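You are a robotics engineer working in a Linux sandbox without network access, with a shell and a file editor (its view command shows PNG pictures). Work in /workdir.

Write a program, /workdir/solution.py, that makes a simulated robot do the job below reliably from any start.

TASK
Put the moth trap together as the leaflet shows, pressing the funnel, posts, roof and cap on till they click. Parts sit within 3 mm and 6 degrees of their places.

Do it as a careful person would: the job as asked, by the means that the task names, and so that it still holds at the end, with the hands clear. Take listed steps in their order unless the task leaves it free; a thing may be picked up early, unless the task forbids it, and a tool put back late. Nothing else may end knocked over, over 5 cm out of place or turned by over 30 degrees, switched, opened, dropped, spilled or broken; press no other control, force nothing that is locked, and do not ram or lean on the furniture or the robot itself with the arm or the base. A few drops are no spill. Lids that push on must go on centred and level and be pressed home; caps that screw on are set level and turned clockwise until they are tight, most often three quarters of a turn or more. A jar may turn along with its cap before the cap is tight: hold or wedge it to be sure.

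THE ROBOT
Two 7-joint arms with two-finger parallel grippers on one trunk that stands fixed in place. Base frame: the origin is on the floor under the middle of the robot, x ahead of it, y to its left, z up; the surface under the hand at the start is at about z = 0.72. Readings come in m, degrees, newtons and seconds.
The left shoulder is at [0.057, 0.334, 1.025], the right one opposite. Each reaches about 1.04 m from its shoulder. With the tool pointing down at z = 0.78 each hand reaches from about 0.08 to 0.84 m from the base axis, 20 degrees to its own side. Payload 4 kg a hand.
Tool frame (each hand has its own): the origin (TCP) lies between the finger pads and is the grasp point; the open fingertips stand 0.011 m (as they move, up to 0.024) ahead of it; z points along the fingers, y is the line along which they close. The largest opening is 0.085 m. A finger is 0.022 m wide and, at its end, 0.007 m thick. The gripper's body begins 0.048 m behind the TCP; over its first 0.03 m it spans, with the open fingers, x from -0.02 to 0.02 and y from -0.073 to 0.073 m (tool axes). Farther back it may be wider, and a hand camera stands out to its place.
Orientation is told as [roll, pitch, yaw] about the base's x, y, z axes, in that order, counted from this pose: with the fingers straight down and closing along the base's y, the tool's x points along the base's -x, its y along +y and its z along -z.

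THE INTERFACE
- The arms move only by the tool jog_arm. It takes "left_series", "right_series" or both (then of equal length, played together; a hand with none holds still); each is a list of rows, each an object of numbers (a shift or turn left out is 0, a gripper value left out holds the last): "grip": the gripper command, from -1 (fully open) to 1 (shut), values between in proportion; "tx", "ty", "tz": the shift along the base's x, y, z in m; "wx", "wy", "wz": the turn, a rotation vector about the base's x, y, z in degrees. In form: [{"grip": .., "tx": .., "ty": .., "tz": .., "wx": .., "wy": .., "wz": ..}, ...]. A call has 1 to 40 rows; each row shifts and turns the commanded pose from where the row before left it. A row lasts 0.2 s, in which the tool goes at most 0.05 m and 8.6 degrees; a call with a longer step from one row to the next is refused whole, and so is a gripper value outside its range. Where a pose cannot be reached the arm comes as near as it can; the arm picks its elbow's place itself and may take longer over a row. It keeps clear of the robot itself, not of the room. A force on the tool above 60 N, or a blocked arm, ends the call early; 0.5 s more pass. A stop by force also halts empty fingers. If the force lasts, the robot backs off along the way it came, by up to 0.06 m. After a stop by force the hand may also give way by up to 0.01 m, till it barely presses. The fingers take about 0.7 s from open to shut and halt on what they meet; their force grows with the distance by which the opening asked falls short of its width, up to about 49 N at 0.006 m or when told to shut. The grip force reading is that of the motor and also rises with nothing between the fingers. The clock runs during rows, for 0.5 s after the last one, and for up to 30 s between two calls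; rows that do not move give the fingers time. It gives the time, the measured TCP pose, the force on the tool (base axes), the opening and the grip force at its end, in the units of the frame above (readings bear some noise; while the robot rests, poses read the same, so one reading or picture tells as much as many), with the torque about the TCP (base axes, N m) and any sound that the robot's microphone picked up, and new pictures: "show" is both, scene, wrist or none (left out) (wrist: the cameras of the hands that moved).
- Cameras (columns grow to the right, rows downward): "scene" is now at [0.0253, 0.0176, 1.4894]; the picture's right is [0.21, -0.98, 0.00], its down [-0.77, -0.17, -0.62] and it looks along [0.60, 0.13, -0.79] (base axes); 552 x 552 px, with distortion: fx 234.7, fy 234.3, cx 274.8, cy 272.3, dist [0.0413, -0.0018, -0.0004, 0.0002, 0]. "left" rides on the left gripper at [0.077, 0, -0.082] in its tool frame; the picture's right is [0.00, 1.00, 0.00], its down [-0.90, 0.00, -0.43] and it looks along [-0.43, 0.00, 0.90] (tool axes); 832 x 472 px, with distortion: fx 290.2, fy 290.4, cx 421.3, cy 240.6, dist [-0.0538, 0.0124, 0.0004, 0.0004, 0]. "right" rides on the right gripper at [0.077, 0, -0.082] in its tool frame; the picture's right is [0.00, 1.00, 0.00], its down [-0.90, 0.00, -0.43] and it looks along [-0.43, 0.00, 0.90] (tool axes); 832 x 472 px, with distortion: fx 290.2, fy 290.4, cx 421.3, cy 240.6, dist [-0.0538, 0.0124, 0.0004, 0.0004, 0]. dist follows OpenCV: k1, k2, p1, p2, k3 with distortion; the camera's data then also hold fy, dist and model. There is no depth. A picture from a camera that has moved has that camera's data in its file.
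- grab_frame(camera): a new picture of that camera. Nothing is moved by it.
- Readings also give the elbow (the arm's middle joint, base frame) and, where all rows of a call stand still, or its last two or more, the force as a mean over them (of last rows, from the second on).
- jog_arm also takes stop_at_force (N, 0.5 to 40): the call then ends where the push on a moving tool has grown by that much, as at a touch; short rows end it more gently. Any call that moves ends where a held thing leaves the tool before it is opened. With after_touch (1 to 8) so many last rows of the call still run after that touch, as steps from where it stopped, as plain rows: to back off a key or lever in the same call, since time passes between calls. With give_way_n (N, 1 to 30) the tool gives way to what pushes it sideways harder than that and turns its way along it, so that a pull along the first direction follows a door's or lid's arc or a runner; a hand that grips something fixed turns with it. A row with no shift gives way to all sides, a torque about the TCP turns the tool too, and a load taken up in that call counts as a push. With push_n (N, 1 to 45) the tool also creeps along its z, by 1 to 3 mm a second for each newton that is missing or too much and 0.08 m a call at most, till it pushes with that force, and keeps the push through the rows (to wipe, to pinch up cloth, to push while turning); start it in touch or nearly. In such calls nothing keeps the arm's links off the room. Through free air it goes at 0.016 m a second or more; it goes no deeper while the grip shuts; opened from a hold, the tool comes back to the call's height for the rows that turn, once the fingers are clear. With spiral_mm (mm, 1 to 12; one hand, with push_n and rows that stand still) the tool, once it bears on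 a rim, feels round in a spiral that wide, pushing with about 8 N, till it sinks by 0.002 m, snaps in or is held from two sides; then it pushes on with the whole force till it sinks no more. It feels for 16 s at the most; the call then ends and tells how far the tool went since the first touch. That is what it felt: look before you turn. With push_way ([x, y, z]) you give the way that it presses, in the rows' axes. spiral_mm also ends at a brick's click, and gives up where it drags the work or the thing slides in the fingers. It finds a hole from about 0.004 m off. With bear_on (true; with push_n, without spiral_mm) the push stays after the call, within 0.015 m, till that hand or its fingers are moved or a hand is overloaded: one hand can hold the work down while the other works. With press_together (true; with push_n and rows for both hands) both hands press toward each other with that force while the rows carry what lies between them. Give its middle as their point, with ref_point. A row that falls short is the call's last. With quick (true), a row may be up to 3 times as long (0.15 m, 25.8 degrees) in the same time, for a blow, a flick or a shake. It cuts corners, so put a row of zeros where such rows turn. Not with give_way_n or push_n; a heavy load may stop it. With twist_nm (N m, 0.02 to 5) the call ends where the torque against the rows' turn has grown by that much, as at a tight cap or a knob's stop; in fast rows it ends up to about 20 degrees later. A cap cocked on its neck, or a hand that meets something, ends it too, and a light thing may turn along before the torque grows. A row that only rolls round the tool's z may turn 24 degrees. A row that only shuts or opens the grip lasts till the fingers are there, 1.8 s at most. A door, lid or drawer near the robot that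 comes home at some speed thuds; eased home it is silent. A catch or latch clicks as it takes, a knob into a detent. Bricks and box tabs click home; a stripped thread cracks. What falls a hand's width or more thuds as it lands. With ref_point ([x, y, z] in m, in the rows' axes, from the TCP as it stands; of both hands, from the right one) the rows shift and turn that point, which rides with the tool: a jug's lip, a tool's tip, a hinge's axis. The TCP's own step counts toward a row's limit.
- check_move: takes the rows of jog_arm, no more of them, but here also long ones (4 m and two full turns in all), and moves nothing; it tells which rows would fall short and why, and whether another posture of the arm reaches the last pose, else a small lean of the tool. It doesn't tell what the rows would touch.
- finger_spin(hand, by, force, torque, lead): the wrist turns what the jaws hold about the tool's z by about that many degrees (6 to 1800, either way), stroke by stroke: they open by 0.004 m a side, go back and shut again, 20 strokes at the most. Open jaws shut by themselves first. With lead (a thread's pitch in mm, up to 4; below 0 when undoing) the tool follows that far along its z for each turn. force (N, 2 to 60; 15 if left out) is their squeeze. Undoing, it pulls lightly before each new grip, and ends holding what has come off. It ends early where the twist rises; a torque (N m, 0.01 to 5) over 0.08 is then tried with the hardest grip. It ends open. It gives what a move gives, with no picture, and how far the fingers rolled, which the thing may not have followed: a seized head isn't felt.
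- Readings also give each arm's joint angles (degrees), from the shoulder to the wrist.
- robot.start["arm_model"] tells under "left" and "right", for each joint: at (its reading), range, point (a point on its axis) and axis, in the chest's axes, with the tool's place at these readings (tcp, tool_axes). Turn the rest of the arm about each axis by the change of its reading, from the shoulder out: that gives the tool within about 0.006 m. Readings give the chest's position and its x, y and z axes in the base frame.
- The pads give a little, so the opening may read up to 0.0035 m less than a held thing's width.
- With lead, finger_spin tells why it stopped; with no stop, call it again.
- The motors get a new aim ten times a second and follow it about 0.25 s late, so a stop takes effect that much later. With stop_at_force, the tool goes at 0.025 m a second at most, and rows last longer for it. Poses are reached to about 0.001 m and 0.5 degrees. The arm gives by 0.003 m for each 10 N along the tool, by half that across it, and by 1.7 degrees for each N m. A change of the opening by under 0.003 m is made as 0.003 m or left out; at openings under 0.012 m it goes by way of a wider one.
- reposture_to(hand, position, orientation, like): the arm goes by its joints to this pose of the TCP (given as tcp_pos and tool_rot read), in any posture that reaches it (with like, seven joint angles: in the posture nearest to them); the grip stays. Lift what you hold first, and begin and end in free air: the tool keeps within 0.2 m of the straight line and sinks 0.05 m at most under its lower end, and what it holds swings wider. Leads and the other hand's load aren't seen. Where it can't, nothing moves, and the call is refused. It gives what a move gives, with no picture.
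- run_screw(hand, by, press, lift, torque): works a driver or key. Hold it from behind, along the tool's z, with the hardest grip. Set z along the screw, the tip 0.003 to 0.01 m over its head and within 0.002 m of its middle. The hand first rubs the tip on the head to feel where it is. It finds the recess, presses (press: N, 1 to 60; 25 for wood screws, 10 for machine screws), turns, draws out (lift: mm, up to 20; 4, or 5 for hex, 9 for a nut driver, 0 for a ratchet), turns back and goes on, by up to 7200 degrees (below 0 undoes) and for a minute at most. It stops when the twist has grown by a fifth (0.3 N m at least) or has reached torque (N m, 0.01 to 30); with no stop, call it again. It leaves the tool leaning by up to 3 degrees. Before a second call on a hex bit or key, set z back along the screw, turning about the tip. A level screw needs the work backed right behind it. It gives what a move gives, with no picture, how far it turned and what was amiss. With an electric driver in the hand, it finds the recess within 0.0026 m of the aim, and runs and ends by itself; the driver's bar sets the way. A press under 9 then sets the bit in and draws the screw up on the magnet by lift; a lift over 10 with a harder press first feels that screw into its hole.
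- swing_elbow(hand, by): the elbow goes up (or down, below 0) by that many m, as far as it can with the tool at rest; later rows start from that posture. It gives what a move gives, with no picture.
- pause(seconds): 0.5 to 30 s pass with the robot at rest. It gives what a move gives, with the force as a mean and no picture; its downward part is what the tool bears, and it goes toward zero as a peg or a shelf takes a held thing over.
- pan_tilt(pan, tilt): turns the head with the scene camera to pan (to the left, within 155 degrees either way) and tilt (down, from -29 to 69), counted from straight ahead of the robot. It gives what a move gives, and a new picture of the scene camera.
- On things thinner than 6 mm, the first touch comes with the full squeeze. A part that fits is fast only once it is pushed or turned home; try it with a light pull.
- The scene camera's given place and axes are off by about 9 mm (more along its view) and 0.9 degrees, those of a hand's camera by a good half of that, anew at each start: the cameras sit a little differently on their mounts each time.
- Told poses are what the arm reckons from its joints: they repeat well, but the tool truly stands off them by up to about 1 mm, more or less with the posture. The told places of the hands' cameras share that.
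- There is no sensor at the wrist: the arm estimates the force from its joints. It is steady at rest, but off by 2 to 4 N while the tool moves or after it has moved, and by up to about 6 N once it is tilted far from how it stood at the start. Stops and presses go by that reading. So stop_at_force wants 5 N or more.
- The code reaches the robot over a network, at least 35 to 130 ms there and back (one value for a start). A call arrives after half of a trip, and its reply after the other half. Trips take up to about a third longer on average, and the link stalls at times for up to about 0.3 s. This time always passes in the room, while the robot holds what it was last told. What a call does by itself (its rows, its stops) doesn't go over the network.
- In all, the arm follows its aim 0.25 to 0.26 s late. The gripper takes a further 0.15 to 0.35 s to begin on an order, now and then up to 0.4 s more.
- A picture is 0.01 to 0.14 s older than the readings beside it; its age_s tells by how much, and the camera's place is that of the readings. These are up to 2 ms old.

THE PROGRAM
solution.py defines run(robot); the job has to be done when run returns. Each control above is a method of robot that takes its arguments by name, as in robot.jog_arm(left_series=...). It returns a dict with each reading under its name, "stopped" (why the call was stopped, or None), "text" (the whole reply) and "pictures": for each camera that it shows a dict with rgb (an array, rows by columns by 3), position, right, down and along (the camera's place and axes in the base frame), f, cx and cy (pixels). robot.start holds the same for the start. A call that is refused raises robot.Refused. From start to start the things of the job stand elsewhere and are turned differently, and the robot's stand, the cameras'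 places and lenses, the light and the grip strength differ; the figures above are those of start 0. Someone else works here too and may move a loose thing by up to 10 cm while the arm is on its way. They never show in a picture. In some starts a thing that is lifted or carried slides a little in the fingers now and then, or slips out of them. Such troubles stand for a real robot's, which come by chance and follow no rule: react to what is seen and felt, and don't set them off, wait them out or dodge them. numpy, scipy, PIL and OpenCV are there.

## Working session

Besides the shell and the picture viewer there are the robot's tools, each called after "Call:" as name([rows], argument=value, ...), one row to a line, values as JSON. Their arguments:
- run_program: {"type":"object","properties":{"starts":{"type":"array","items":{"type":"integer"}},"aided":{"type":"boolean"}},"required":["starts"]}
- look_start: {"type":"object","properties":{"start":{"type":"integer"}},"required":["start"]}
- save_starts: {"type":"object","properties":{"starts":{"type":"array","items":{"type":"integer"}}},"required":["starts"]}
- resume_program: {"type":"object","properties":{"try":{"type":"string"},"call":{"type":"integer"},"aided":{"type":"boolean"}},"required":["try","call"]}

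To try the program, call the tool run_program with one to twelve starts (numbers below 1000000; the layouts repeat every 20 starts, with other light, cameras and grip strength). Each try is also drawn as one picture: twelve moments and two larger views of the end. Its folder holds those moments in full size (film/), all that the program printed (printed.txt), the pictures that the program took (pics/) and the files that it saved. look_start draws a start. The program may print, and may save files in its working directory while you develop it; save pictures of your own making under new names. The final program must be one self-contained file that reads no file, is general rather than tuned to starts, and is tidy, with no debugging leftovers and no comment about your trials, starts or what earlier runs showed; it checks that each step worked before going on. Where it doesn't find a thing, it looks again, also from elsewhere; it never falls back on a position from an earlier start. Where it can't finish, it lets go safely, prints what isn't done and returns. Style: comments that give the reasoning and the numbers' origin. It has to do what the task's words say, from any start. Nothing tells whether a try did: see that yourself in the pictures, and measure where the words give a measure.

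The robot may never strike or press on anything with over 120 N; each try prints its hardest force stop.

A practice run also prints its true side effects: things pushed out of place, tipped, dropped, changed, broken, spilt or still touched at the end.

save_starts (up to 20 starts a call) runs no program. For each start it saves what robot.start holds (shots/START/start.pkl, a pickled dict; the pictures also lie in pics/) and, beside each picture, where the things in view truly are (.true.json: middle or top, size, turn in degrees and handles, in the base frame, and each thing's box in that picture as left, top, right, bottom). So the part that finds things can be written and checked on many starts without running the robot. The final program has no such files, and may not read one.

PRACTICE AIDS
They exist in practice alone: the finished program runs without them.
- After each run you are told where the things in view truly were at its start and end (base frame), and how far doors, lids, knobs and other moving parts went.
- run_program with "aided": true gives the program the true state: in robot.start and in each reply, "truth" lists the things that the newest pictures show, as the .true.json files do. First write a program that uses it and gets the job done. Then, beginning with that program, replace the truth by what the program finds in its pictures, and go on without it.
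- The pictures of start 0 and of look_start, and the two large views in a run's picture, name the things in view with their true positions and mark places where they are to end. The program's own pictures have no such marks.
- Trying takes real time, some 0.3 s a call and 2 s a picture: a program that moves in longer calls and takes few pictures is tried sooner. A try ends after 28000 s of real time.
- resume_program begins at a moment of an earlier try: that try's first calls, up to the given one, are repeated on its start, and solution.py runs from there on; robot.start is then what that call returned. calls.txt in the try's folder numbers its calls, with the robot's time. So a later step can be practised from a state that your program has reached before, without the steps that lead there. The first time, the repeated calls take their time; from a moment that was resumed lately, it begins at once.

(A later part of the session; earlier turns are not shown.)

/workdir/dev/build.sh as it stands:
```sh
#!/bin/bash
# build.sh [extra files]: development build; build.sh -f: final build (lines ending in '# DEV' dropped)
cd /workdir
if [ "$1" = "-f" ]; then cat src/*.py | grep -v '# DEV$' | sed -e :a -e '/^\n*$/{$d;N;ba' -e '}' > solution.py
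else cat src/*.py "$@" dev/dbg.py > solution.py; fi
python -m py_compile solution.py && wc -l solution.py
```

```bash
cd /workdir && cat src/g_job.py
```

```text
# --------------------------------------------------------------------------------- the job

# x, y, z and yaw of the left hand for looking over the table; the right hand mirrors them. The
# quarter turn between them tells the camera's offset on the hand from the places of the parts.
VIEWPOINTS = np.array([(0.42, 0.22, 1.08, 10), (0.60, 0.20, 1.04, 15),
                       (0.55, -0.02, 1.04, 90), (0.55, 0.20, 1.04, 100)])
OTHER_VIEWPOINTS = np.array([(0, 0, 0, 0), (-0.03, 0.1, 0, 20), (-0.09, -0.04, 0.02, 35)])
LYING_DOUBT = (0.02, 0.02, 0.005, 5, 5, 15)
ATTEMPTS = 7


class Job:
    def __init__(self, robot):
        self.robot = robot
        self.hands = [Hand(robot, side) for side in ('left', 'right')]
        self.bucket, *self.todo = parts_in_order()
        self.built = BUCKET         # the shape of the parts that are finished
        self.trap = None            # those as a Thing, with the next part if it sits on them
        self.loose = {}             # for each shape, the Things of it on the table
        self.blocks = np.zeros((0, 4))
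        self.surveys = 0

    # What is where

    def things(self, without=None):
        known = [self.trap, *itertools.chain(*self.loose.values())]
        return [thing for thing in known if thing and thing is not without]

    def columns(self, without=None):
        return np.concatenate([self.blocks] + [thing.columns() for thing in self.things(without)])

    @property
    def holder(self):
        return next((hand for hand in self.hands if hand.held), None)

    @property
    def next_is_on(self):
        return self.trap.shape is not self.built

    def make_way(self, hand):
        for other in self.hands:
            if other is not hand and norm(other.tool[:3, 3] - other.home[:3, 3]) > 0.02:
                other.travel(other.home, self.columns())

    def travel(self, hand, goal, **options):
        self.make_way(hand)
        hand.travel(goal, self.columns(), **options)

    def survey(self):
        """Look over the table with the empty hands, from other places each time."""
        points = VIEWPOINTS + OTHER_VIEWPOINTS[self.surveys % len(OTHER_VIEWPOINTS)]
        self.surveys += 1
        views = []
        for hand in self.hands:
            if not hand.held:
                self.travel(hand, hand.home)
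                for k, (x, y, z, yaw) in enumerate(points):
                    self.travel(hand, tool_pose((x, y * hand.outward, z), yaw * hand.outward))
                    if k == 0 and not hand.calibrated:
                        hand.set_gap(0.085)
                        find_pads(hand.look())
                    elif hand.gap > 0.003:
                        hand.set_gap(0)         # shut fingers hide least
                    views.append(hand.look())
        if not self.hands[0].calibrated:
            calibrate(self.hands, views)
        self.find_trap(views)
        if not self.holder:
            self.find_loose(views)
            self.blocks = orange_columns(views, self.things())

    def find_trap(self, views):
        """The next part may be on it already, if it was let go or fell just over its seat."""
        part = self.todo[0]
        before = heading(self.trap.T[:, 0]) if self.trap else 0
        for shape in (self.built.joined(part.shape, part.seat), self.built):
            for trap in find(shape, [np.eye(4)], views)[:1]:
                # The three sockets look alike, so take the turn that is nearest to the last.
                trap.T = trap.T @ turn(z=120 * round((before - heading(trap.T[:, 0])) / 120))
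                on_top = Thing(part.shape, trap.T @ shift(*part.seat))
                if shape is self.built or witnesses(support(on_top, views, [Thing(self.built, trap.T)])):
                    self.trap = trap
                    note('found trap', trap.T[:3, 3] * 1000, heading(trap.T[:, 0]), trap.agreement, 'next is on', self.next_is_on)  # DEV
                    return
        raise Setback('the bucket is not to be seen')

    def find_loose(self, views):
        self.loose = {}
        missing = self.todo[1:] if self.next_is_on else self.todo
        for part in sorted(missing, key=lambda part: -part.shape.radius):
            if part.shape not in self.loose:
                wanted = sum(other.shape is part.shape for other in missing)
                standing = part.upright or Thing(part.shape, np.eye(4))
                found = find(standing.shape, [standing.T], views, self.things())
                if len(found) < wanted and part.fallen:
                    found += find(part.shape, part.fallen, views, self.things() + found, LYING_DOUBT)
                self.loose[part.shape] = found[:wanted]
                note('found', part.name, *[np.r_[t.middle * 1000, t.T[2, 2], t.agreement] for t in found])  # DEV

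    def follow(self, thing, views, behind=()):
        """Bring a thing's pose up to date from close views; it must still be about where it was."""
        before = thing.middle  # DEV
        thing.T = slid(views[-1], thing, 20, behind)[1]
        refit(thing, views, behind)
        note('follow', thing.middle * 1000, (thing.middle - before) * 1000, thing.agreement, thing.edges_seen)  # DEV
        if thing.agreement < 0.45 or thing.edges_seen < 30:
            raise Setback('it is not where it was')

    # Taking and setting down

    def choose_grasp(self, part, things, goals):
        """The cheapest way to bring one of the things to a goal that the arm can really follow."""
        options = [(*option, thing) for thing in things
                   for option in grasp_options(self.hands, part, thing, goals, self.columns(thing))]
        for _, hand, grasp, goal, thing in sorted(options, key=lambda option: option[0])[:30]:
            self.make_way(hand)
            pick, place = thing.T @ grasp, goal @ grasp
            if hand.can_follow([raised(pick, 0.08), pick, raised(pick, 0.08),
                                raised(place, part.depth + 0.025), place]):
                note('plan', part.name, hand.side, _, hand.unwound(pick), hand.unwound(place))  # DEV
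                return hand, grasp, goal, thing
            note('cannot follow', hand.side, _, LAST['text'][:150])  # DEV
        raise Setback('no hand can get at it')

    def take(self, part, things, goals):
        hand, grasp, goal, thing = self.choose_grasp(part, things, goals)
        hand.set_gap(part.width + OPENING)
        lowest = apply(thing.T @ grasp, hand_spheres(part.width)[:12, :3])[:, 2].min()
        clear = thing.columns()[:, 3].max() + 0.01 - lowest
        self.travel(hand, raised(thing.T @ grasp, 0.08))
        views = [hand.look()]
        self.follow(thing, views, self.things(thing))
        hand.move(raised(thing.T @ grasp, clear))
        views.append(hand.look())
        self.follow(thing, views, self.things(thing))
        tool = thing.T @ grasp
        hand.settle(raised(tool, clear), (0, 0, 0))
        hand.feel_down(hand.tool[2, 3] - tool[2, 3])
        if hand.tool[2, 3] > tool[2, 3] + 0.003:
            raise Setback('the fingers met something on their way down')
        hand.set_gap(0)
        note('gripped', hand.gap * 1000, (hand.tool[:3, 3] - tool[:3, 3]) * 1000)  # DEV
        if abs(hand.gap - part.width) > 0.0035:
            hand.set_gap(part.width + OPENING)
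            raise Setback('the fingers did not close on it properly')
        # The jaws have centred it. If it slides later, it does so along them or turns between them.
        held = inv(hand.tool) @ thing.T
        x, y, z = min((apply(held, grip[:3, 3]) for grip in part.grips), key=norm)
        pivot = shift(x, 0, z) @ turn(y=np.degrees(np.arctan2(-held[0, 2], -held[2, 2])))
        hand.held = Thing(part.shape, shift(0, -y, 0) @ held, (0.0005, 0.0005, 0.002, 1, 1.5, 1.5), pivot)
        hand.least_gap, hand.taken_at = hand.gap - 0.003, hand.tool
        if thing is self.trap:
            self.trap = None
        else:
            self.loose[part.shape].remove(thing)
        return hand, goal

    def set_down(self, hand, tool, **options):
        self.travel(hand, raised(tool, 0.02), **options)
        hand.feel_down(0.025)
        hand.let_go()

    def bring_bucket_near(self):
        spot = working_spot(self.hands, self.trap, self.columns(self.trap))
        if spot is not None:
            goals = [shift(*spot) @ turn(z=yaw) for yaw in range(0, 360, 20)]
            hand, goal = self.take(self.bucket, [self.trap], goals)
            self.set_down(hand, goal @ inv(hand.held.T), floor=TABLE)
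            self.trap = Thing(BUCKET, goal)
            self.follow(self.trap, [hand.look()])

    # Fitting

    def seats(self, part):
        """The poses in which the part may sit. Only the roof's holes tie its turn to the trap's."""
        turns = range(0, 360, 120 if part.shape is ROOF else 15)
        return [self.trap.T @ shift(*part.seat) @ turn(z=yaw) for yaw in turns]

    def measure(self, hand):
        """Fit the trap and the held part to one picture, so that the camera's errors cancel."""
        view = hand.look()
        held = hand.held.moved(hand.tool)
        before = self.trap.middle  # DEV
        # Round grips are really many-sided, and the jaws turn them until they bear on two flats.
        held.T = turned_best(held, [view], range(-9, 10))
        self.trap.T = slid(view, self.trap, 20, [held])[1]
        refit(self.trap, [view], [held])
        adjust([self.trap, held], [view], (6, 4, 2.5, 2))
        d = inv(hand.held.pivot) @ inv(hand.tool) @ held.T @ inv(hand.held.T) @ hand.held.pivot  # DEV
        note('measure trap', self.trap.T[:3, 3] * 1000, (self.trap.middle - before) * 1000, heading(self.trap.T[:, 0]), self.trap.agreement, self.trap.edges_seen, 'held', d[:3, 3] * 1000, rotation_vector(d[:3, :3]), held.agreement, held.edges_seen)  # DEV
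        if self.trap.agreement < 0.5 or self.trap.edges_seen < 80:
            raise Setback('the trap is not where it was')
        return inv(hand.tool) @ held.T

    def side_view(self, hand, hover):
        """A wide part hides the trap under it. Find a pose beside it that shows most of the trap."""
        view, best = hand.look(), (0, hover)
        for yaw in range(0, 360, 30):
            view.tool = shift(*rotation([0, 0, yaw])[:, 0] * 0.13) @ hover
            cost = hand.strain(view.tool) + leaflet_cost(view.tool, hand.spheres(), 0)
            shown = len(Edges(view, self.trap, [hand.held.moved(view.tool)]).pixels)
            best = max(best, (shown / (10 + cost), view.tool), key=lambda entry: entry[0])
        return best[1]

    def insert(self, hand, part, goal):
        seat = inv(self.trap.T) @ goal
        held = hand.held.T

        def aim(height):
            self.trap.level()
            return raised(self.trap.T @ seat, height) @ inv(held)

        wide = part.shape.radius > 0.05
        hover = part.depth + 0.02
        for nudge in (0, 0, 0.0012, -0.0012):
            self.travel(hand, self.side_view(hand, aim(hover)) if wide else aim(hover))
            held = self.measure(hand)
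            if wide:
                self.travel(hand, aim(hover))
            else:
                hand.move(aim(part.depth + 0.008))
                held = self.measure(hand)
            # What one picture leaves least certain is the distance along the camera's view.
            across = shift(*unit(hand.tool[:3, 0] * (1, 1, 0)) * nudge)
            hand.settle(across @ aim(part.depth + 0.003), held[:3, 3])
            hand.feel_down(part.depth + 0.008)
            proud = hand.tool[2, 3] - aim(0)[2, 3]
            note('down', proud * 1000, (apply(hand.tool, held[:3, 3]) - apply(aim(0), held[:3, 3])) * 1000, hand.force)  # DEV
            if proud < min(0.55 * part.depth, 0.006):
                return
            hand.move(raised(hand.tool, hover - proud), stride=0.01)
        raise Setback('it did not go into its place')

    def put_on(self, part):
        """Take the part, unless it is held already, set it into its seat and let go of it."""
        if hand := self.holder:
            options = placements(hand, part, inv(hand.held.T), self.seats(part), self.columns())
            if not options:
                raise Setback('the hand cannot reach its place')
            goal = options[0][1]
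        elif self.loose.get(part.shape):
            hand, goal = self.take(part, self.loose[part.shape], self.seats(part))
        else:
            raise Setback('it is not to be seen')
        self.count_clicks_anew()
        self.insert(hand, part, goal)
        if part.shape is FUNNEL:
            # From now on the sockets tell the trap's turn. Pressed at its boss, the funnel would tip.
            self.trap.T = shift(*self.trap.T[:3, 3]) @ turn(z=heading(hand.tool @ hand.held.T[:, 0]))
        elif part.clicks and not self.clicked:
            hand.press()
        hand.let_go()
        self.trap.shape = self.built.joined(part.shape, part.seat)
        return hand

    def go_over(self, part):
        """Hold a hand upright 20 mm over the part in the trap, its fingers set for pressing on it.
        Their six turns all pass between the funnel's bosses."""
        gap, height = part.face
        place = apply(self.trap.T, part.seat) + UP * (height + fingertip(gap) + 0.02)
        tools = [tool_pose(place, heading(self.trap.T[:, 0]) + yaw) for yaw in range(0, 360, 60)]
        hand, tool = min(itertools.product(self.hands, tools), key=lambda pair: (
            pair[0].strain(pair[1]) + norm(pair[0].tool[:3, 3] - place) / 0.3))
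        self.travel(hand, raised(tool, 0.02))
        hand.set_gap(gap)
        self.follow(self.trap, [hand.look()])
        hand.move(shift(*apply(self.trap.T, part.seat)[:2] - place[:2], 0) @ tool)
        return hand

    def inspect(self, hand, part):
        """See that the part sits within the task's 3 mm and 6 degrees of its place."""
        view = hand.look()
        self.follow(self.trap, [view])
        seat = self.trap.T @ shift(*part.seat)
        placed = Thing(part.shape, seat, (0.002, 0.002, 0.002, 3, 3, 3))
        adjust([placed], [view], behind=[Thing(self.built, self.trap.T)])
        off, tilt = norm(placed.T[:3, 3] - seat[:3, 3]), angle_between(placed.T[:3, 2], UP)
        note('inspect', off * 1000, tilt, placed.agreement, placed.edges_seen, 'clicked', self.clicked)  # DEV
        if placed.agreement < 0.4 or off > 0.003 or tilt > 6:
            raise Setback('it does not sit in its place')

    def count_clicks_anew(self):
        for hand in self.hands:
            hand.clicks = 0

    @property
    def clicked(self):
        return any(hand.clicks for hand in self.hands)

    def fit_next(self):
        part = self.todo[0]
        hand = self.go_over(part) if self.next_is_on else self.put_on(part)
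        self.inspect(hand, part)
        if part.clicks and not self.clicked:
            hand = self.go_over(part)
            hand.feel_down(0.026)
            hand.press()
            hand.move(raised(hand.tool, 0.04))
            self.inspect(hand, part)
            if not self.clicked:
                raise Setback('it did not click')
        self.built = self.trap.shape
        self.todo.remove(part)
        self.count_clicks_anew()

    # Keeping at it

    def put_back(self):
        if hand := self.holder:
            self.set_down(hand, hand.taken_at)

    def persist(self, name, step, look_first=False):
        """Try a step, each time after a fresh look. A held part is kept through one setback;
        after the second it goes back, to be taken anew."""
        kept = None
        for attempt in range(ATTEMPTS):
            try:
                held = self.holder and self.holder.held
                if held and (held is kept or held.shape is BUCKET):
                    self.put_back()
                kept = held
                if attempt or look_first:
                    self.survey()
                step()
                return True
            except (Setback, self.robot.Refused) as why:
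                print(f'{name}: {why}')
                note('SETBACK', name, why)  # DEV
        return False

    def assemble(self):
        for hand in self.hands:
            hand.unfold()
        # If the bucket cannot be moved, the hands may still reach it where it stands.
        look_first = not self.persist('bucket', self.bring_bucket_near, look_first=True)
        while self.todo and self.persist(self.todo[0].name, self.fit_next, look_first):
            look_first = False

    def withdraw(self):
        for step in (self.put_back, lambda: self.make_way(None)):
            try:
                step()
            except (Setback, self.robot.Refused) as why:
                print(f'Withdrawing: {why}')


def run(robot):
    job = Job(robot)
    try:
        job.assemble()
    finally:
        job.withdraw()
        print('Not fitted: ' + ', '.join(part.name for part in job.todo) if job.todo
              else 'The moth trap is put together.')
```

```bash
cd /workdir && export OMP_NUM_THREADS=1 OPENBLAS_NUM_THREADS=1 && dev/build.sh && cat dev/dbg.py && ls runs | tail -20 && ls dev
```

```text
1323 solution.py


# ---- development wrapper (not part of the final program)
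import pickle as _pickle, time as _time, traceback as _tb
np.set_printoptions(suppress=True,linewidth=200)
class _Robot:
    def __init__(s,r): s._r=r; s.start=r.start; s.Refused=r.Refused; s.log=[]; s.n=0; s._keep('start',{},r.start)
    def _keep(s,name,kw,reply):
        d=dict(reply)
        if d.get('pictures'): d['pictures']={c:{k:(cv2.imencode('.png',v)[1] if k=='rgb' else v) for k,v in p.items()} for c,p in d['pictures'].items()}
        s.log.append((name,kw,d))
    def __getattr__(s,name):
        def call(**kw):
            global LAST
            try: reply=getattr(s._r,name)(**kw)
            except s._r.Refused as e: s.log.append((name,kw,{'refused':str(e)})); raise
            s._keep(name,kw,reply); LAST=reply; return reply
        return call
_run=run
def run(robot):
    global ROBOT
    ROBOT=r=_Robot(robot); t=_time.process_time()
    try: _run(r)
    except Exception: print(_tb.format_exc())
    finally:
        _pickle.dump(r.log,open('log.pkl','wb')); open('notes.txt','w').write('\n'.join(NOTES))
        print('calls',len(r.log),'cpu %.0f'%(_time.process_time()-t))
NOTES=[]
def note(*a): NOTES.append('%d '%len(ROBOT.log)+' '.join(str(np.round(x,2)) if isinstance(x,(float,np.ndarray,np.floating)) else str(x) for x in a))
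012_start23
012_start24
012_start27
012_start29
012_start30
012_start31
012_start34
012_start37
013_start21
014_start22
015_start21
016_start40
016_start43
016_start44
016_start45
016_start46
016_start47
016_start48
016_start49
017_start46
bench.py
build.sh
cal.py
chk.py
dbg.py
e2.py
e3.py
e4.py
e5.py
e6.py
e7.py
e8.py
g1.py
g2.py
g3.py
geo.py
ls.py
m0left.pkl
m0right.pkl
mont.py
off.py
replay.py
rings.py
s1.py
show.py
t1.py
t2.py
t3.py
t4.py
t5.py
t6.py
t7.py
tr.py
x1.py
xl.pkl
xlib.py
xr.pkl
zoom.py
```

Call:
run_program(starts=[45], aided=true)

```text
start 45: the program ran to its end; ended at 405 s after 266 calls; force stops 0; side effects: none; picture: runs/018_start45/film.png
truly, at the start (base frame, m): trap bucket middle [0.586, -0.123, 0.77], turned 94.0 degrees; lure cage middle [0.734, 0.29, 0.756], turned -145.0 degrees; trap funnel middle [0.586, 0.128, 0.754], turned -88.0 degrees; trap post middle [0.416, -0.172, 0.758], turned -112.0 degrees; trap post middle [0.397, -0.218, 0.758], turned -112.0 degrees; trap post middle [0.379, -0.265, 0.758], turned -112.0 degrees; trap roof middle [0.643, -0.424, 0.733], turned -172.0 degrees; cage cap middle [0.368, -0.013, 0.728], turned -2.0 degrees; cage stand middle [0.54, 0.28, 0.733], turned -90.0 degrees; post rack middle [0.397, -0.218, 0.73], turned -112.0 degrees; leaflet middle [0.909, -0.025, 0.853], turned -94.0 degrees
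truly, at the end (base frame, m): trap bucket middle [0.379, 0.126, 0.77], turned 110.0 degrees; lure cage middle [0.378, 0.126, 0.924], turned -125.0 degrees; trap funnel middle [0.379, 0.126, 0.845], turned -57.0 degrees; trap post middle [0.382, 0.068, 0.897], turned -79.0 degrees; trap post middle [0.326, 0.153, 0.897], turned -64.0 degrees; trap roof middle [0.379, 0.126, 0.928], turned -57.0 degrees; cage cap middle [0.378, 0.126, 0.962], turned -14.0 degrees; post rack middle [0.397, -0.218, 0.73], turned -112.0 degrees; cage stand middle [0.54, 0.28, 0.733], turned -90.0 degrees
The moth trap is put together.
calls 267 cpu 28
```

View /workdir/runs/018_start45/film.png

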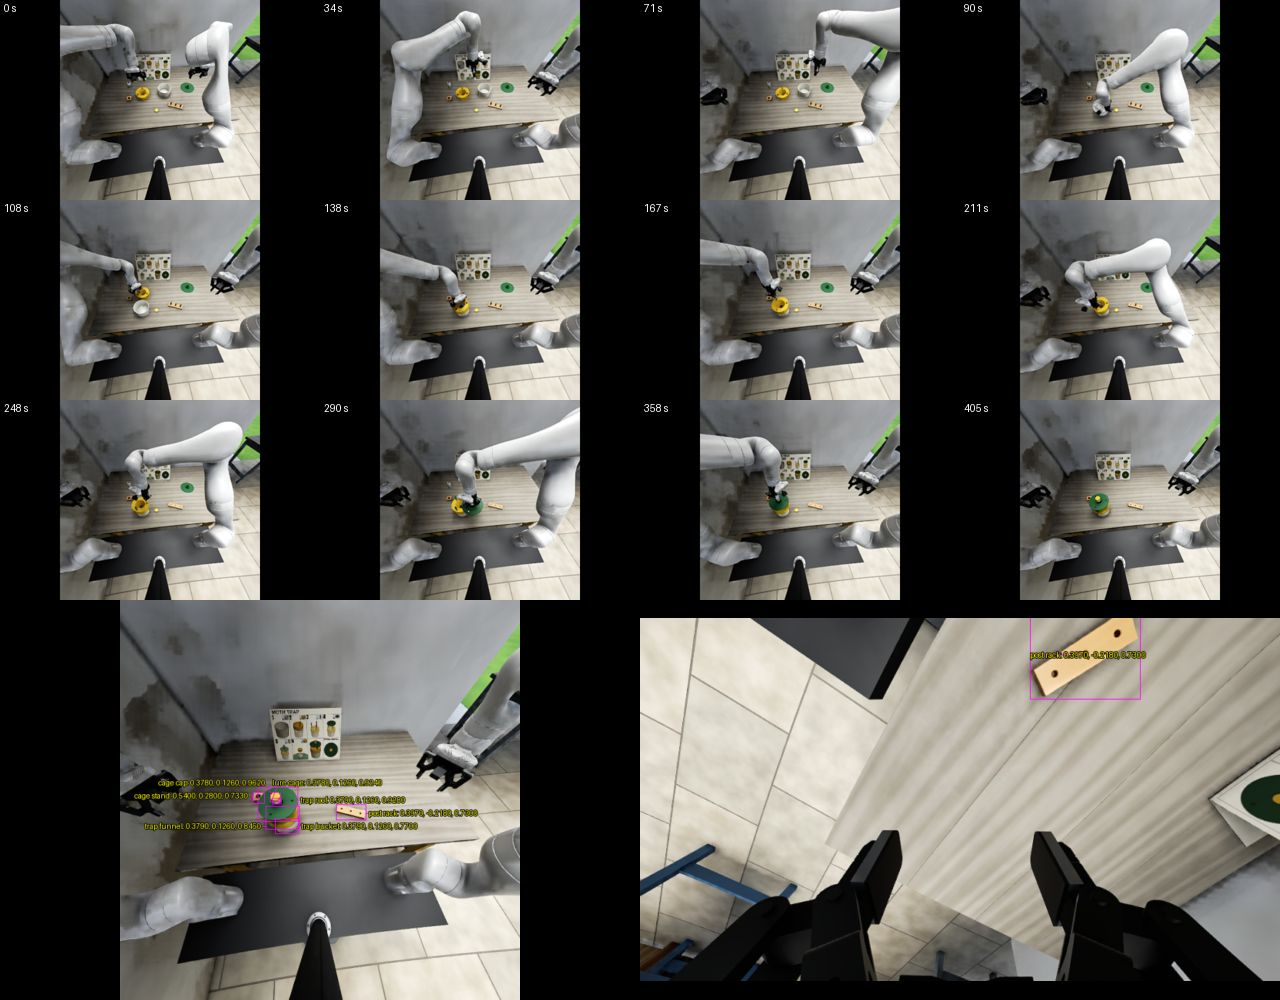

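```bash
cd /workdir && grep -v press runs/018_start45/notes.txt | cut -c1-220
```

```text
28 calibrate [0.94, 0.93, 0.96, 0.87, 0.87] [  2.12  -3.04 -10.53   0.33   0.18  -0.1 ] [-0.13  7.77  7.72  0.46 -0.44 -0.37]
28 found trap [ 585.86 -123.16  719.64] -0.05 0.96 next is on False
28 found roof [ 642.67 -423.85  733.37    1.      0.92]
28 found funnel [585.59 127.08 754.22   1.     0.94]
28 found cap [367.25 -13.48 728.04   1.     0.95]
28 found lure cage [733.22 288.36 756.67   1.     0.88]
28 found post 1 [ 415.57 -172.29  758.55    1.      0.81] [ 396.91 -218.66  758.33    1.      0.82] [ 378.34 -265.09  758.4     1.      0.83]
29 plan bucket right 0.31 [  0.52  -0.16   0.82 -60.05   2.97  -4.85   0.  ] [  0.33   0.08   0.82 -40.     4.37  -3.66   0.  ]
32 follow [ 586.41 -122.94  770.14] [0.48 0.32 0.51] 0.99 211
34 follow [ 586.35 -122.9   770.15] [-0.06  0.04  0.01] 0.95 382
41 gripped 4.7 [-0.26 -0.27  0.28]
46 follow [381.   128.34 770.13] [ 1.   -1.66  0.13] 0.9 174
48 plan funnel left 0.24 [ 0.55  0.18  0.8  32.37 -0.13  0.11  0.  ] [ 0.33  0.15  0.89 64.97  0.02 -0.04  0.  ]
51 follow [585.86 126.89 753.97] [ 0.26 -0.18 -0.25] 0.89 340
53 follow [585.83 126.87 753.93] [-0.02 -0.02 -0.04] 0.86 601
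56 gripped 17.0 [0.61 0.68 0.28]
59 measure trap [380.3  127.48 719.83] [-0.68 -0.84 -0.17] 19.97 0.93 186 held [0.57 0.01 0.54] [-0.02 -0.03 -0.39] 0.86 236
66 down 0.85 [ 0.52 -0.08  0.81] [0.1 0.8 2.2]
69 follow [380.78 127.58 800.33] [0.47 0.08 0.68] 0.88 304
69 inspect 0.06 0.23 0.88 304 clicked False
72 follow [381.04 127.43 800.65] [ 0.25 -0.15  0.32] 0.92 306
80 follow [380.95 127.28 799.34] [-0.08 -0.15 -1.31] 0.92 308
80 inspect 0.02 0.28 0.92 308 clicked True
81 plan post 1 left 1.7 [ 0.42 -0.17  0.78 30.   -0.    0.05  0.  ] [ 0.43  0.16  0.92 65.07 -0.13  0.21  0.  ]
84 follow [ 415.44 -172.25  757.91] [-0.13  0.04 -0.65] 0.89 57
86 follow [ 415.38 -172.28  757.91] [-0.06 -0.04  0.  ] 0.93 122
93 gripped 12.7 [0.11 0.57 0.23]
95 measure trap [381.46 127.19 719.93] [ 0.52  0.09 -0.07] 35.08 0.9 299 held [-0.07  0.06 -0.09] [0.01 0.16 0.  ] 0.83 35
97 measure trap [381.62 127.09 720.  ] [ 0.19 -0.03 -0.  ] 34.98 0.83 268 held [-0.17  0.04 -0.49] [ 0.05 -1.59 -0.  ] 0.85 34
103 down 1.6 [ 0.14 -0.01  1.6 ] [-0.7  0.3  2.6]
111 follow [381.24 126.64 823.93] [-0.42 -0.7  -0.07] 0.88 330
111 inspect 2.66 1.84 1.0 52 clicked True
113 plan post 2 right 1.6 [  0.38  -0.27   0.78 -75.03   0.02  -0.01   0.  ] [  0.33   0.15   0.92 -25.2   -0.17   0.02   0.  ]
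116 follow [ 378.75 -265.17  757.96] [ 0.41 -0.08 -0.45] 0.61 36
118 follow [ 378.85 -265.03  757.94] [ 0.1   0.15 -0.02] 0.67 82
122 gripped 12.7 [ 0.04 -0.36  0.1 ]
124 measure trap [381.85 126.99 719.9 ] [ 0.68  0.5  -0.1 ] 34.92 0.89 197 held [-0.04 -0.01 -0.03] [ 0.02  0.12 -0.  ] 0.86 32
126 measure trap [381.78 127.35 720.06] [-0.2   0.22  0.06] 34.91 0.89 170 held [-0.11 -0.07 -0.28] [ 0.26 -0.71  0.  ] 0.72 26
132 down 1.23 [0.18 0.44 1.23] [ 0.7 -0.2  2.5]
140 follow [380.81 126.98 823.78] [-0.92 -0.39 -0.22] 0.8 218
140 inspect 1.01 0.34 0.59 30 clicked True
141 plan post 3 right 1.62 [  0.4   -0.22   0.78 -74.87  -0.04   0.03   0.  ] [  0.39   0.07   0.92 -40.37  -0.18  -0.12   0.  ]
144 follow [ 397.49 -218.63  757.94] [ 0.57  0.02 -0.39] 0.69 41
146 follow [ 397.35 -218.69  757.98] [-0.13 -0.06  0.03] 0.7 86
153 gripped 12.7 [0.34 0.29 0.36]
155 measure trap [380.43 126.59 720.08] [-0.19 -0.13  0.08] 34.66 0.84 307 held [-0.06 -0.24 -0.85] [ 0.87 -2.07  0.02] 0.69 25
157 measure trap [380.62 126.77 720.1 ] [0.07 0.24 0.1 ] 34.64 0.85 299 held [-0.07  0.16 -0.81] [-0.48 -2.02 -0.03] 0.77 27
163 down 1.99 [ 0.17 -0.61  1.99] [ 0.1 -0.7  2.4]
170 follow [380.21 126.85 824.09] [-0.47 -0.23  0.09] 0.8 343
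170 inspect 0.7 0.59 0.62 31 clicked True
171 plan roof right 0.28 [   0.64   -0.42    0.75 -142.48    0.44    0.33   -0.  ] [  0.38   0.13   0.95 -26.03  -0.2    0.1    0.  ]
174 follow [ 643.52 -423.95  732.66] [ 0.85 -0.1  -0.72] 0.85 212
176 follow [ 643.47 -424.1   732.45] [-0.05 -0.15 -0.21] 0.84 379
179 gripped 44.0 [-0.12  0.04 -0.67]
183 measure trap [379.96 126.47 720.44] [-0.04  0.03  0.44] 34.0 0.92 270 held [ 0.27 -0.09  1.71] [-0.07 -0.34  4.06] 0.72 129
190 down 12.34 [-0.18 -0.11 12.34] [0.1 0.4 1.5]
194 measure trap [379.99 126.46 720.33] [ 0.04 -0.01  0.33] 34.01 0.91 261 held [ 0.31 -0.07  1.83] [-0.05 -0.57  7.31] 0.77 141
201 down 1.02 [-0.64 -0.07  1.02] [-1.   1.4  1. ]
213 follow [379.22 127.06 829.98] [-0.98  0.18 -0.17] 0.82 169
213 inspect 0.13 0.21 0.79 147 clicked True
215 plan lure cage left 2.28 [  0.73   0.29   0.8   29.33   5.81 -10.61   0.  ] [ 0.38  0.13  0.96 47.66  8.9  -7.89  0.  ]
218 follow [733.34 288.72 756.  ] [ 0.12  0.35 -0.67] 0.81 101
220 follow [733.59 288.89 755.55] [ 0.25  0.18 -0.45] 0.83 205
227 gripped 34.7 [-0.34  0.93  0.93]
229 measure trap [379.01 125.72 719.44] [-0.2  -1.1  -0.56] 32.76 0.91 214 held [-0.26  0.03 -0.15] [ 0.76 -0.38  0.  ] 0.94 91
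231 measure trap [379.31 125.53 719.82] [ 0.3  -0.24 -0.18] 32.73 0.87 195 held [-0.26  0.06 -0.15] [ 0.79 -0.47  0.01] 0.95 92
237 down 0.57 [-0.12  0.35  0.58] [-0.9 -1.6  2.7]
240 follow [377.79 125.12 840.42] [-1.52 -0.6   0.42] 0.78 239
240 inspect 0.75 0.15 0.98 63 clicked False
241 plan cap left 1.44 [ 0.37 -0.02  0.75 45.06  8.48 -8.5   0.  ] [ 0.38  0.12  0.98 32.91  6.45 -9.61  0.  ]
244 follow [366.97 -13.81 727.7 ] [-0.28 -0.33 -0.34] 0.94 58
246 follow [367.05 -13.49 727.39] [ 0.09  0.32 -0.31] 0.97 120
253 gripped 36.3 [-0.16 -0.62  0.41]
255 measure trap [376.8  125.04 720.07] [-0.02 -0.08  0.06] 32.76 0.7 176 held [-0.26 -0.01  0.02] [-0.07 -0.17 -0.  ] 1.0 33
257 measure trap [377.57 125.22 720.  ] [0.27 0.5  0.  ] 32.82 0.63 153 held [-0.27 -0.05 -0.11] [-0.01  0.43  0.  ] 0.97 32
259 down 1.32 [ 0.26 -0.45  1.32] [ 1.2 -1.3  2.7]
266 follow [378.25 125.38 844.43] [ 0.2  -0.16 -0.57] 0.76 219
266 inspect 0.22 1.07 0.95 38 clicked True
```

Call:
run_program(starts=[50,51,52,53,54,55,56,57], aided=true)

```text
start 50: the program ran to its end; ended at 558 s after 340 calls; force stops 0; side effects: none; picture: runs/019_start50/film.png
truly, at the start (base frame, m): trap bucket middle [0.613, -0.169, 0.77], turned -8.0 degrees; lure cage middle [0.844, 0.338, 0.756], turned 100.0 degrees; trap funnel middle [0.686, 0.153, 0.754], turned 4.0 degrees; trap post middle [0.517, -0.291, 0.758], turned -91.0 degrees; trap post middle [0.516, -0.341, 0.758], turned -91.0 degrees; trap post middle [0.515, -0.391, 0.758], turned -91.0 degrees; trap roof middle [0.703, -0.427, 0.733], turned -129.0 degrees; cage cap middle [0.653, -0.018, 0.728], turned 92.0 degrees; post rack middle [0.516, -0.341, 0.73], turned -91.0 degrees
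truly, at the end (base frame, m): trap bucket middle [0.466, 0.002, 0.77], turned -6.0 degrees; lure cage middle [0.465, 0.002, 0.924], turned 13.0 degrees; trap funnel middle [0.466, 0.002, 0.845], turned -75.0 degrees; trap post middle [0.451, -0.055, 0.897], turned -61.0 degrees; trap roof middle [0.466, 0.002, 0.928], turned -75.0 degrees; cage cap middle [0.465, 0.002, 0.962], turned 138.0 degrees; post rack middle [0.516, -0.341, 0.73], turned -91.0 degrees
bucket: it is not where it was
post 3: it does not sit in its place
The moth trap is put together.
calls 341 cpu 45

start 51: the program ran to its end; ended at 570 s after 301 calls; force stops 0; side effects: none; picture: runs/019_start51/film.png
truly, at the start (base frame, m): trap bucket middle [0.669, 0.081, 0.77], turned -70.0 degrees; lure cage middle [0.53, 0.107, 0.756], turned -121.0 degrees; trap funnel middle [0.384, 0.147, 0.754], turned 167.0 degrees; trap post middle [0.443, -0.073, 0.758], turned -81.0 degrees; trap post middle [0.451, -0.123, 0.758], turned -81.0 degrees; trap post middle [0.459, -0.172, 0.758], turned -81.0 degrees; trap roof middle [0.638, -0.164, 0.733], turned 34.0 degrees; cage cap middle [0.806, 0.467, 0.728], turned 38.0 degrees; cage stand middle [0.59, 0.38, 0.733], turned -90.0 degrees; post rack middle [0.451, -0.123, 0.73], turned -81.0 degrees
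truly, at the end (base frame, m): trap bucket middle [0.67, 0.08, 0.77], turned -70.0 degrees; lure cage middle [0.53, 0.107, 0.756], turned -121.0 degrees; trap funnel middle [0.67, 0.08, 0.845], turned -165.0 degrees; trap post middle [0.613, 0.096, 0.897], turned -79.0 degrees; trap post middle [0.712, 0.121, 0.897], turned 16.0 degrees; trap post middle [0.685, 0.023, 0.897], turned -25.0 degrees; trap roof middle [0.638, -0.164, 0.733], turned 34.0 degrees; cage cap middle [0.806, 0.467, 0.728], turned 38.0 degrees; cage stand middle [0.59, 0.38, 0.733], turned -90.0 degrees
post 3: it does not sit in its place
post 3: the left arm did not get where it was sent (None)
post 3: the left arm did not get where it was sent (None)
post 3: the left arm did not get where it was sent (None)
post 3: the left arm did not get where it was sent (None)
post 3: the left arm did not get where it was sent (None)
post 3: the left arm did not get where it was sent (None)
Not fitted: post 3, roof, lure cage, cap
calls 302 cpu 61

start 52: the program ran to its end; ended at 571 s after 309 calls; force stops 0; side effects: none; picture: runs/019_start52/film.png
truly, at the start (base frame, m): trap bucket middle [0.555, -0.086, 0.77], turned 32.0 degrees; lure cage middle [0.419, 0.316, 0.756], turned -82.0 degrees; trap funnel middle [0.445, 0.131, 0.754], turned -72.0 degrees; trap post middle [0.53, -0.267, 0.758], turned -113.0 degrees; trap post middle [0.51, -0.313, 0.758], turned -113.0 degrees; trap post middle [0.49, -0.359, 0.758], turned -113.0 degrees; trap roof middle [0.701, -0.399, 0.733], turned 4.0 degrees; cage cap middle [0.649, 0.312, 0.728], turned 75.0 degrees; post rack middle [0.51, -0.313, 0.73], turned -113.0 degrees; cage stand middle [0.54, 0.28,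 0.733], turned -90.0 degrees
truly, at the end (base frame, m): trap bucket middle [0.389, -0.082, 0.77], turned 31.0 degrees; lure cage middle [0.419, 0.316, 0.756], turned -82.0 degrees; trap funnel middle [0.389, -0.082, 0.845], turned -75.0 degrees; trap post middle [0.446, -0.066, 0.897], turned -96.0 degrees; trap post middle [0.347, -0.04, 0.897], turned -56.0 degrees; trap post middle [0.387, -0.184, 0.727], turned 129.0 degrees; trap roof middle [0.701, -0.399, 0.733], turned 4.0 degrees; cage cap middle [0.649, 0.312, 0.728], turned 75.0 degrees; post rack middle [0.51, -0.313, 0.73], turned -113.0 degrees; cage stand middle [0.54, 0.28, 0.733], turned -90.0 degrees
post 3: it slipped out of the fingers
post 3: no hand can get at it
post 3: it is not where it was
post 3: no hand can get at it
post 3: no hand can get at it
post 3: it is not where it was
post 3: no hand can get at it
Not fitted: post 3, roof, lure cage, cap
calls 310 cpu 90

start 53: the program ran to its end; ended at 427 s after 289 calls; force stops 0; side effects: none; picture: runs/019_start53/film.png
truly, at the start (base frame, m): trap bucket middle [0.574, -0.082, 0.77], turned 132.0 degrees; lure cage middle [0.761, 0.297, 0.756], turned 155.0 degrees; trap funnel middle [0.596, 0.153, 0.754], turned -96.0 degrees; trap post middle [0.485, -0.294, 0.758], turned -113.0 degrees; trap post middle [0.466, -0.34, 0.758], turned -113.0 degrees; trap post middle [0.446, -0.386, 0.758], turned -113.0 degrees; trap roof middle [0.639, -0.316, 0.733], turned 4.0 degrees; cage cap middle [0.471, 0.297, 0.728], turned 0.0 degrees; post rack middle [0.466, -0.34, 0.73], turned -113.0 degrees; cage stand middle [0.54, 0.28, 0.733], turned -90.0 degrees
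truly, at the end (base frame, m): trap bucket middle [0.448, -0.02, 0.77], turned 131.0 degrees; lure cage middle [0.448, -0.02, 0.924], turned 66.0 degrees; trap funnel middle [0.448, -0.02, 0.845], turned -75.0 degrees; trap post middle [0.505, -0.005, 0.897], turned -83.0 degrees; trap post middle [0.433, -0.077, 0.897], turned -81.0 degrees; trap post middle [0.407, 0.022, 0.897], turned -66.0 degrees; trap roof middle [0.448, -0.02, 0.928], turned 45.0 degrees; cage cap middle [0.448, -0.02, 0.962], turned -120.0 degrees; post rack middle [0.465, -0.34, 0.73], turned -113.0 degrees; cage stand middle [0.54, 0.28, 0.733], turned -90.0 degrees
The moth trap is put together.
calls 290 cpu 31

start 54: the program ran to its end; ended at 429 s after 284 calls; force stops 0; side effects: none; picture: runs/019_start54/film.png
truly, at the start (base frame, m): trap bucket middle [0.397, -0.126, 0.77], turned -77.0 degrees; lure cage middle [0.519, 0.035, 0.756], turned 132.0 degrees; trap funnel middle [0.658, 0.019, 0.754], turned 111.0 degrees; trap post middle [0.467, -0.299, 0.758], turned -100.0 degrees; trap post middle [0.459, -0.348, 0.758], turned -100.0 degrees; trap post middle [0.45, -0.398, 0.758], turned -100.0 degrees; trap roof middle [0.675, -0.198, 0.733], turned -90.0 degrees; cage cap middle [0.337, 0.179, 0.728], turned -139.0 degrees; post rack middle [0.459, -0.348, 0.73], turned -100.0 degrees
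truly, at the end (base frame, m): trap bucket middle [0.397, -0.121, 0.77], turned -75.0 degrees; lure cage middle [0.397, -0.121, 0.924], turned 135.0 degrees; trap funnel middle [0.397, -0.121, 0.845], turned 122.0 degrees; trap roof middle [0.397, -0.121, 0.928], turned -117.0 degrees; cage cap middle [0.397, -0.121, 0.962], turned -167.0 degrees; post rack middle [0.458, -0.348, 0.73], turned -100.0 degrees; cage stand middle [0.54, 0.28, 0.733], turned -90.0 degrees
post 2: it does not sit in its place
The moth trap is put together.
calls 285 cpu 39

start 55: the program ran to its end; ended at 403 s after 272 calls; force stops 0; side effects: none; picture: runs/019_start55/film.png
truly, at the start (base frame, m): trap bucket middle [0.695, -0.089, 0.77], turned -107.0 degrees; lure cage middle [0.681, 0.442, 0.756], turned -54.0 degrees; trap funnel middle [0.552, 0.118, 0.754], turned -79.0 degrees; trap post middle [0.489, -0.182, 0.758], turned -61.0 degrees; trap post middle [0.513, -0.225, 0.758], turned -61.0 degrees; trap post middle [0.537, -0.269, 0.758], turned -61.0 degrees; trap roof middle [0.752, -0.357, 0.733], turned -80.0 degrees; cage cap middle [0.832, 0.041, 0.728], turned -142.0 degrees; post rack middle [0.513, -0.225, 0.73], turned -61.0 degrees; cage stand middle [0.64, 0.33, 0.733], turned -90.0 degrees
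truly, at the end (base frame, m): trap bucket middle [0.389, -0.03, 0.77], turned -88.0 degrees; lure cage middle [0.389, -0.031, 0.924], turned -124.0 degrees; trap funnel middle [0.389, -0.03, 0.845], turned -85.0 degrees; trap post middle [0.364, -0.084, 0.897], turned -26.0 degrees; trap post middle [0.354, 0.018, 0.897], turned -26.0 degrees; trap roof middle [0.389, -0.03, 0.928], turned 36.0 degrees; cage cap middle [0.389, -0.031, 0.962], turned 163.0 degrees; post rack middle [0.513, -0.225, 0.73], turned -61.0 degrees
The moth trap is put together.
calls 273 cpu 29

start 56: the program ran to its end; ended at 406 s after 266 calls; force stops 0; side effects: none; picture: runs/019_start56/film.png
truly, at the start (base frame, m): trap bucket middle [0.652, -0.018, 0.77], turned 178.0 degrees; lure cage middle [0.803, 0.188, 0.756], turned 58.0 degrees; trap funnel middle [0.629, 0.23, 0.754], turned 16.0 degrees; trap post middle [0.52, -0.097, 0.758], turned -83.0 degrees; trap post middle [0.526, -0.146, 0.758], turned -83.0 degrees; trap post middle [0.532, -0.196, 0.758], turned -83.0 degrees; trap roof middle [0.724, -0.267, 0.733], turned -119.0 degrees; cage cap middle [0.841, 0.293, 0.728], turned -126.0 degrees; post rack middle [0.526, -0.146, 0.73], turned -83.0 degrees; cage stand middle [0.59, 0.43, 0.733], turned -90.0 degrees
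truly, at the end (base frame, m): trap bucket middle [0.42, 0.048, 0.77], turned -164.0 degrees; lure cage middle [0.42, 0.047, 0.924], turned -13.0 degrees; trap funnel middle [0.42, 0.048, 0.845], turned -70.0 degrees; trap post middle [0.41, -0.01, 0.897], turned -48.0 degrees; trap roof middle [0.42, 0.048, 0.928], turned -71.0 degrees; cage cap middle [0.42, 0.047, 0.962], turned 148.0 degrees; cage stand middle [0.59, 0.43, 0.733], turned -90.0 degrees
The moth trap is put together.
calls 267 cpu 29

start 57: the program ran to its end; ended at 404 s after 266 calls; force stops 0; side effects: none; picture: runs/019_start57/film.png
truly, at the start (base frame, m): trap bucket middle [0.684, -0.162, 0.77], turned -75.0 degrees; lure cage middle [0.638, 0.202, 0.756], turned -81.0 degrees; trap funnel middle [0.66, 0.04, 0.754], turned -13.0 degrees; trap post middle [0.436, -0.2, 0.758], turned -59.0 degrees; trap post middle [0.461, -0.243, 0.758], turned -59.0 degrees; trap post middle [0.487, -0.286, 0.758], turned -59.0 degrees; trap roof middle [0.627, -0.473, 0.733], turned -89.0 degrees; cage cap middle [0.835, 0.189, 0.728], turned 74.0 degrees; post rack middle [0.461, -0.243, 0.73], turned -59.0 degrees; cage stand middle [0.59, 0.28, 0.733], turned -90.0 degrees
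truly, at the end (base frame, m): trap bucket middle [0.448, -0.019, 0.77], turned -55.0 degrees; lure cage middle [0.449, -0.02, 0.924], turned -107.0 degrees; trap funnel middle [0.448, -0.019, 0.845], turned -71.0 degrees; trap post middle [0.437, -0.077, 0.897], turned -56.0 degrees; trap post middle [0.404, 0.02, 0.897], turned -10.0 degrees; trap roof middle [0.448, -0.019, 0.928], turned -72.0 degrees; cage cap middle [0.449, -0.02, 0.962], turned -13.0 degrees; post rack middle [0.462, -0.243, 0.73], turned -59.0 degrees; cage stand middle [0.59, 0.28, 0.733], turned -90.0 degrees
The moth trap is put together.
calls 267 cpu 29
```

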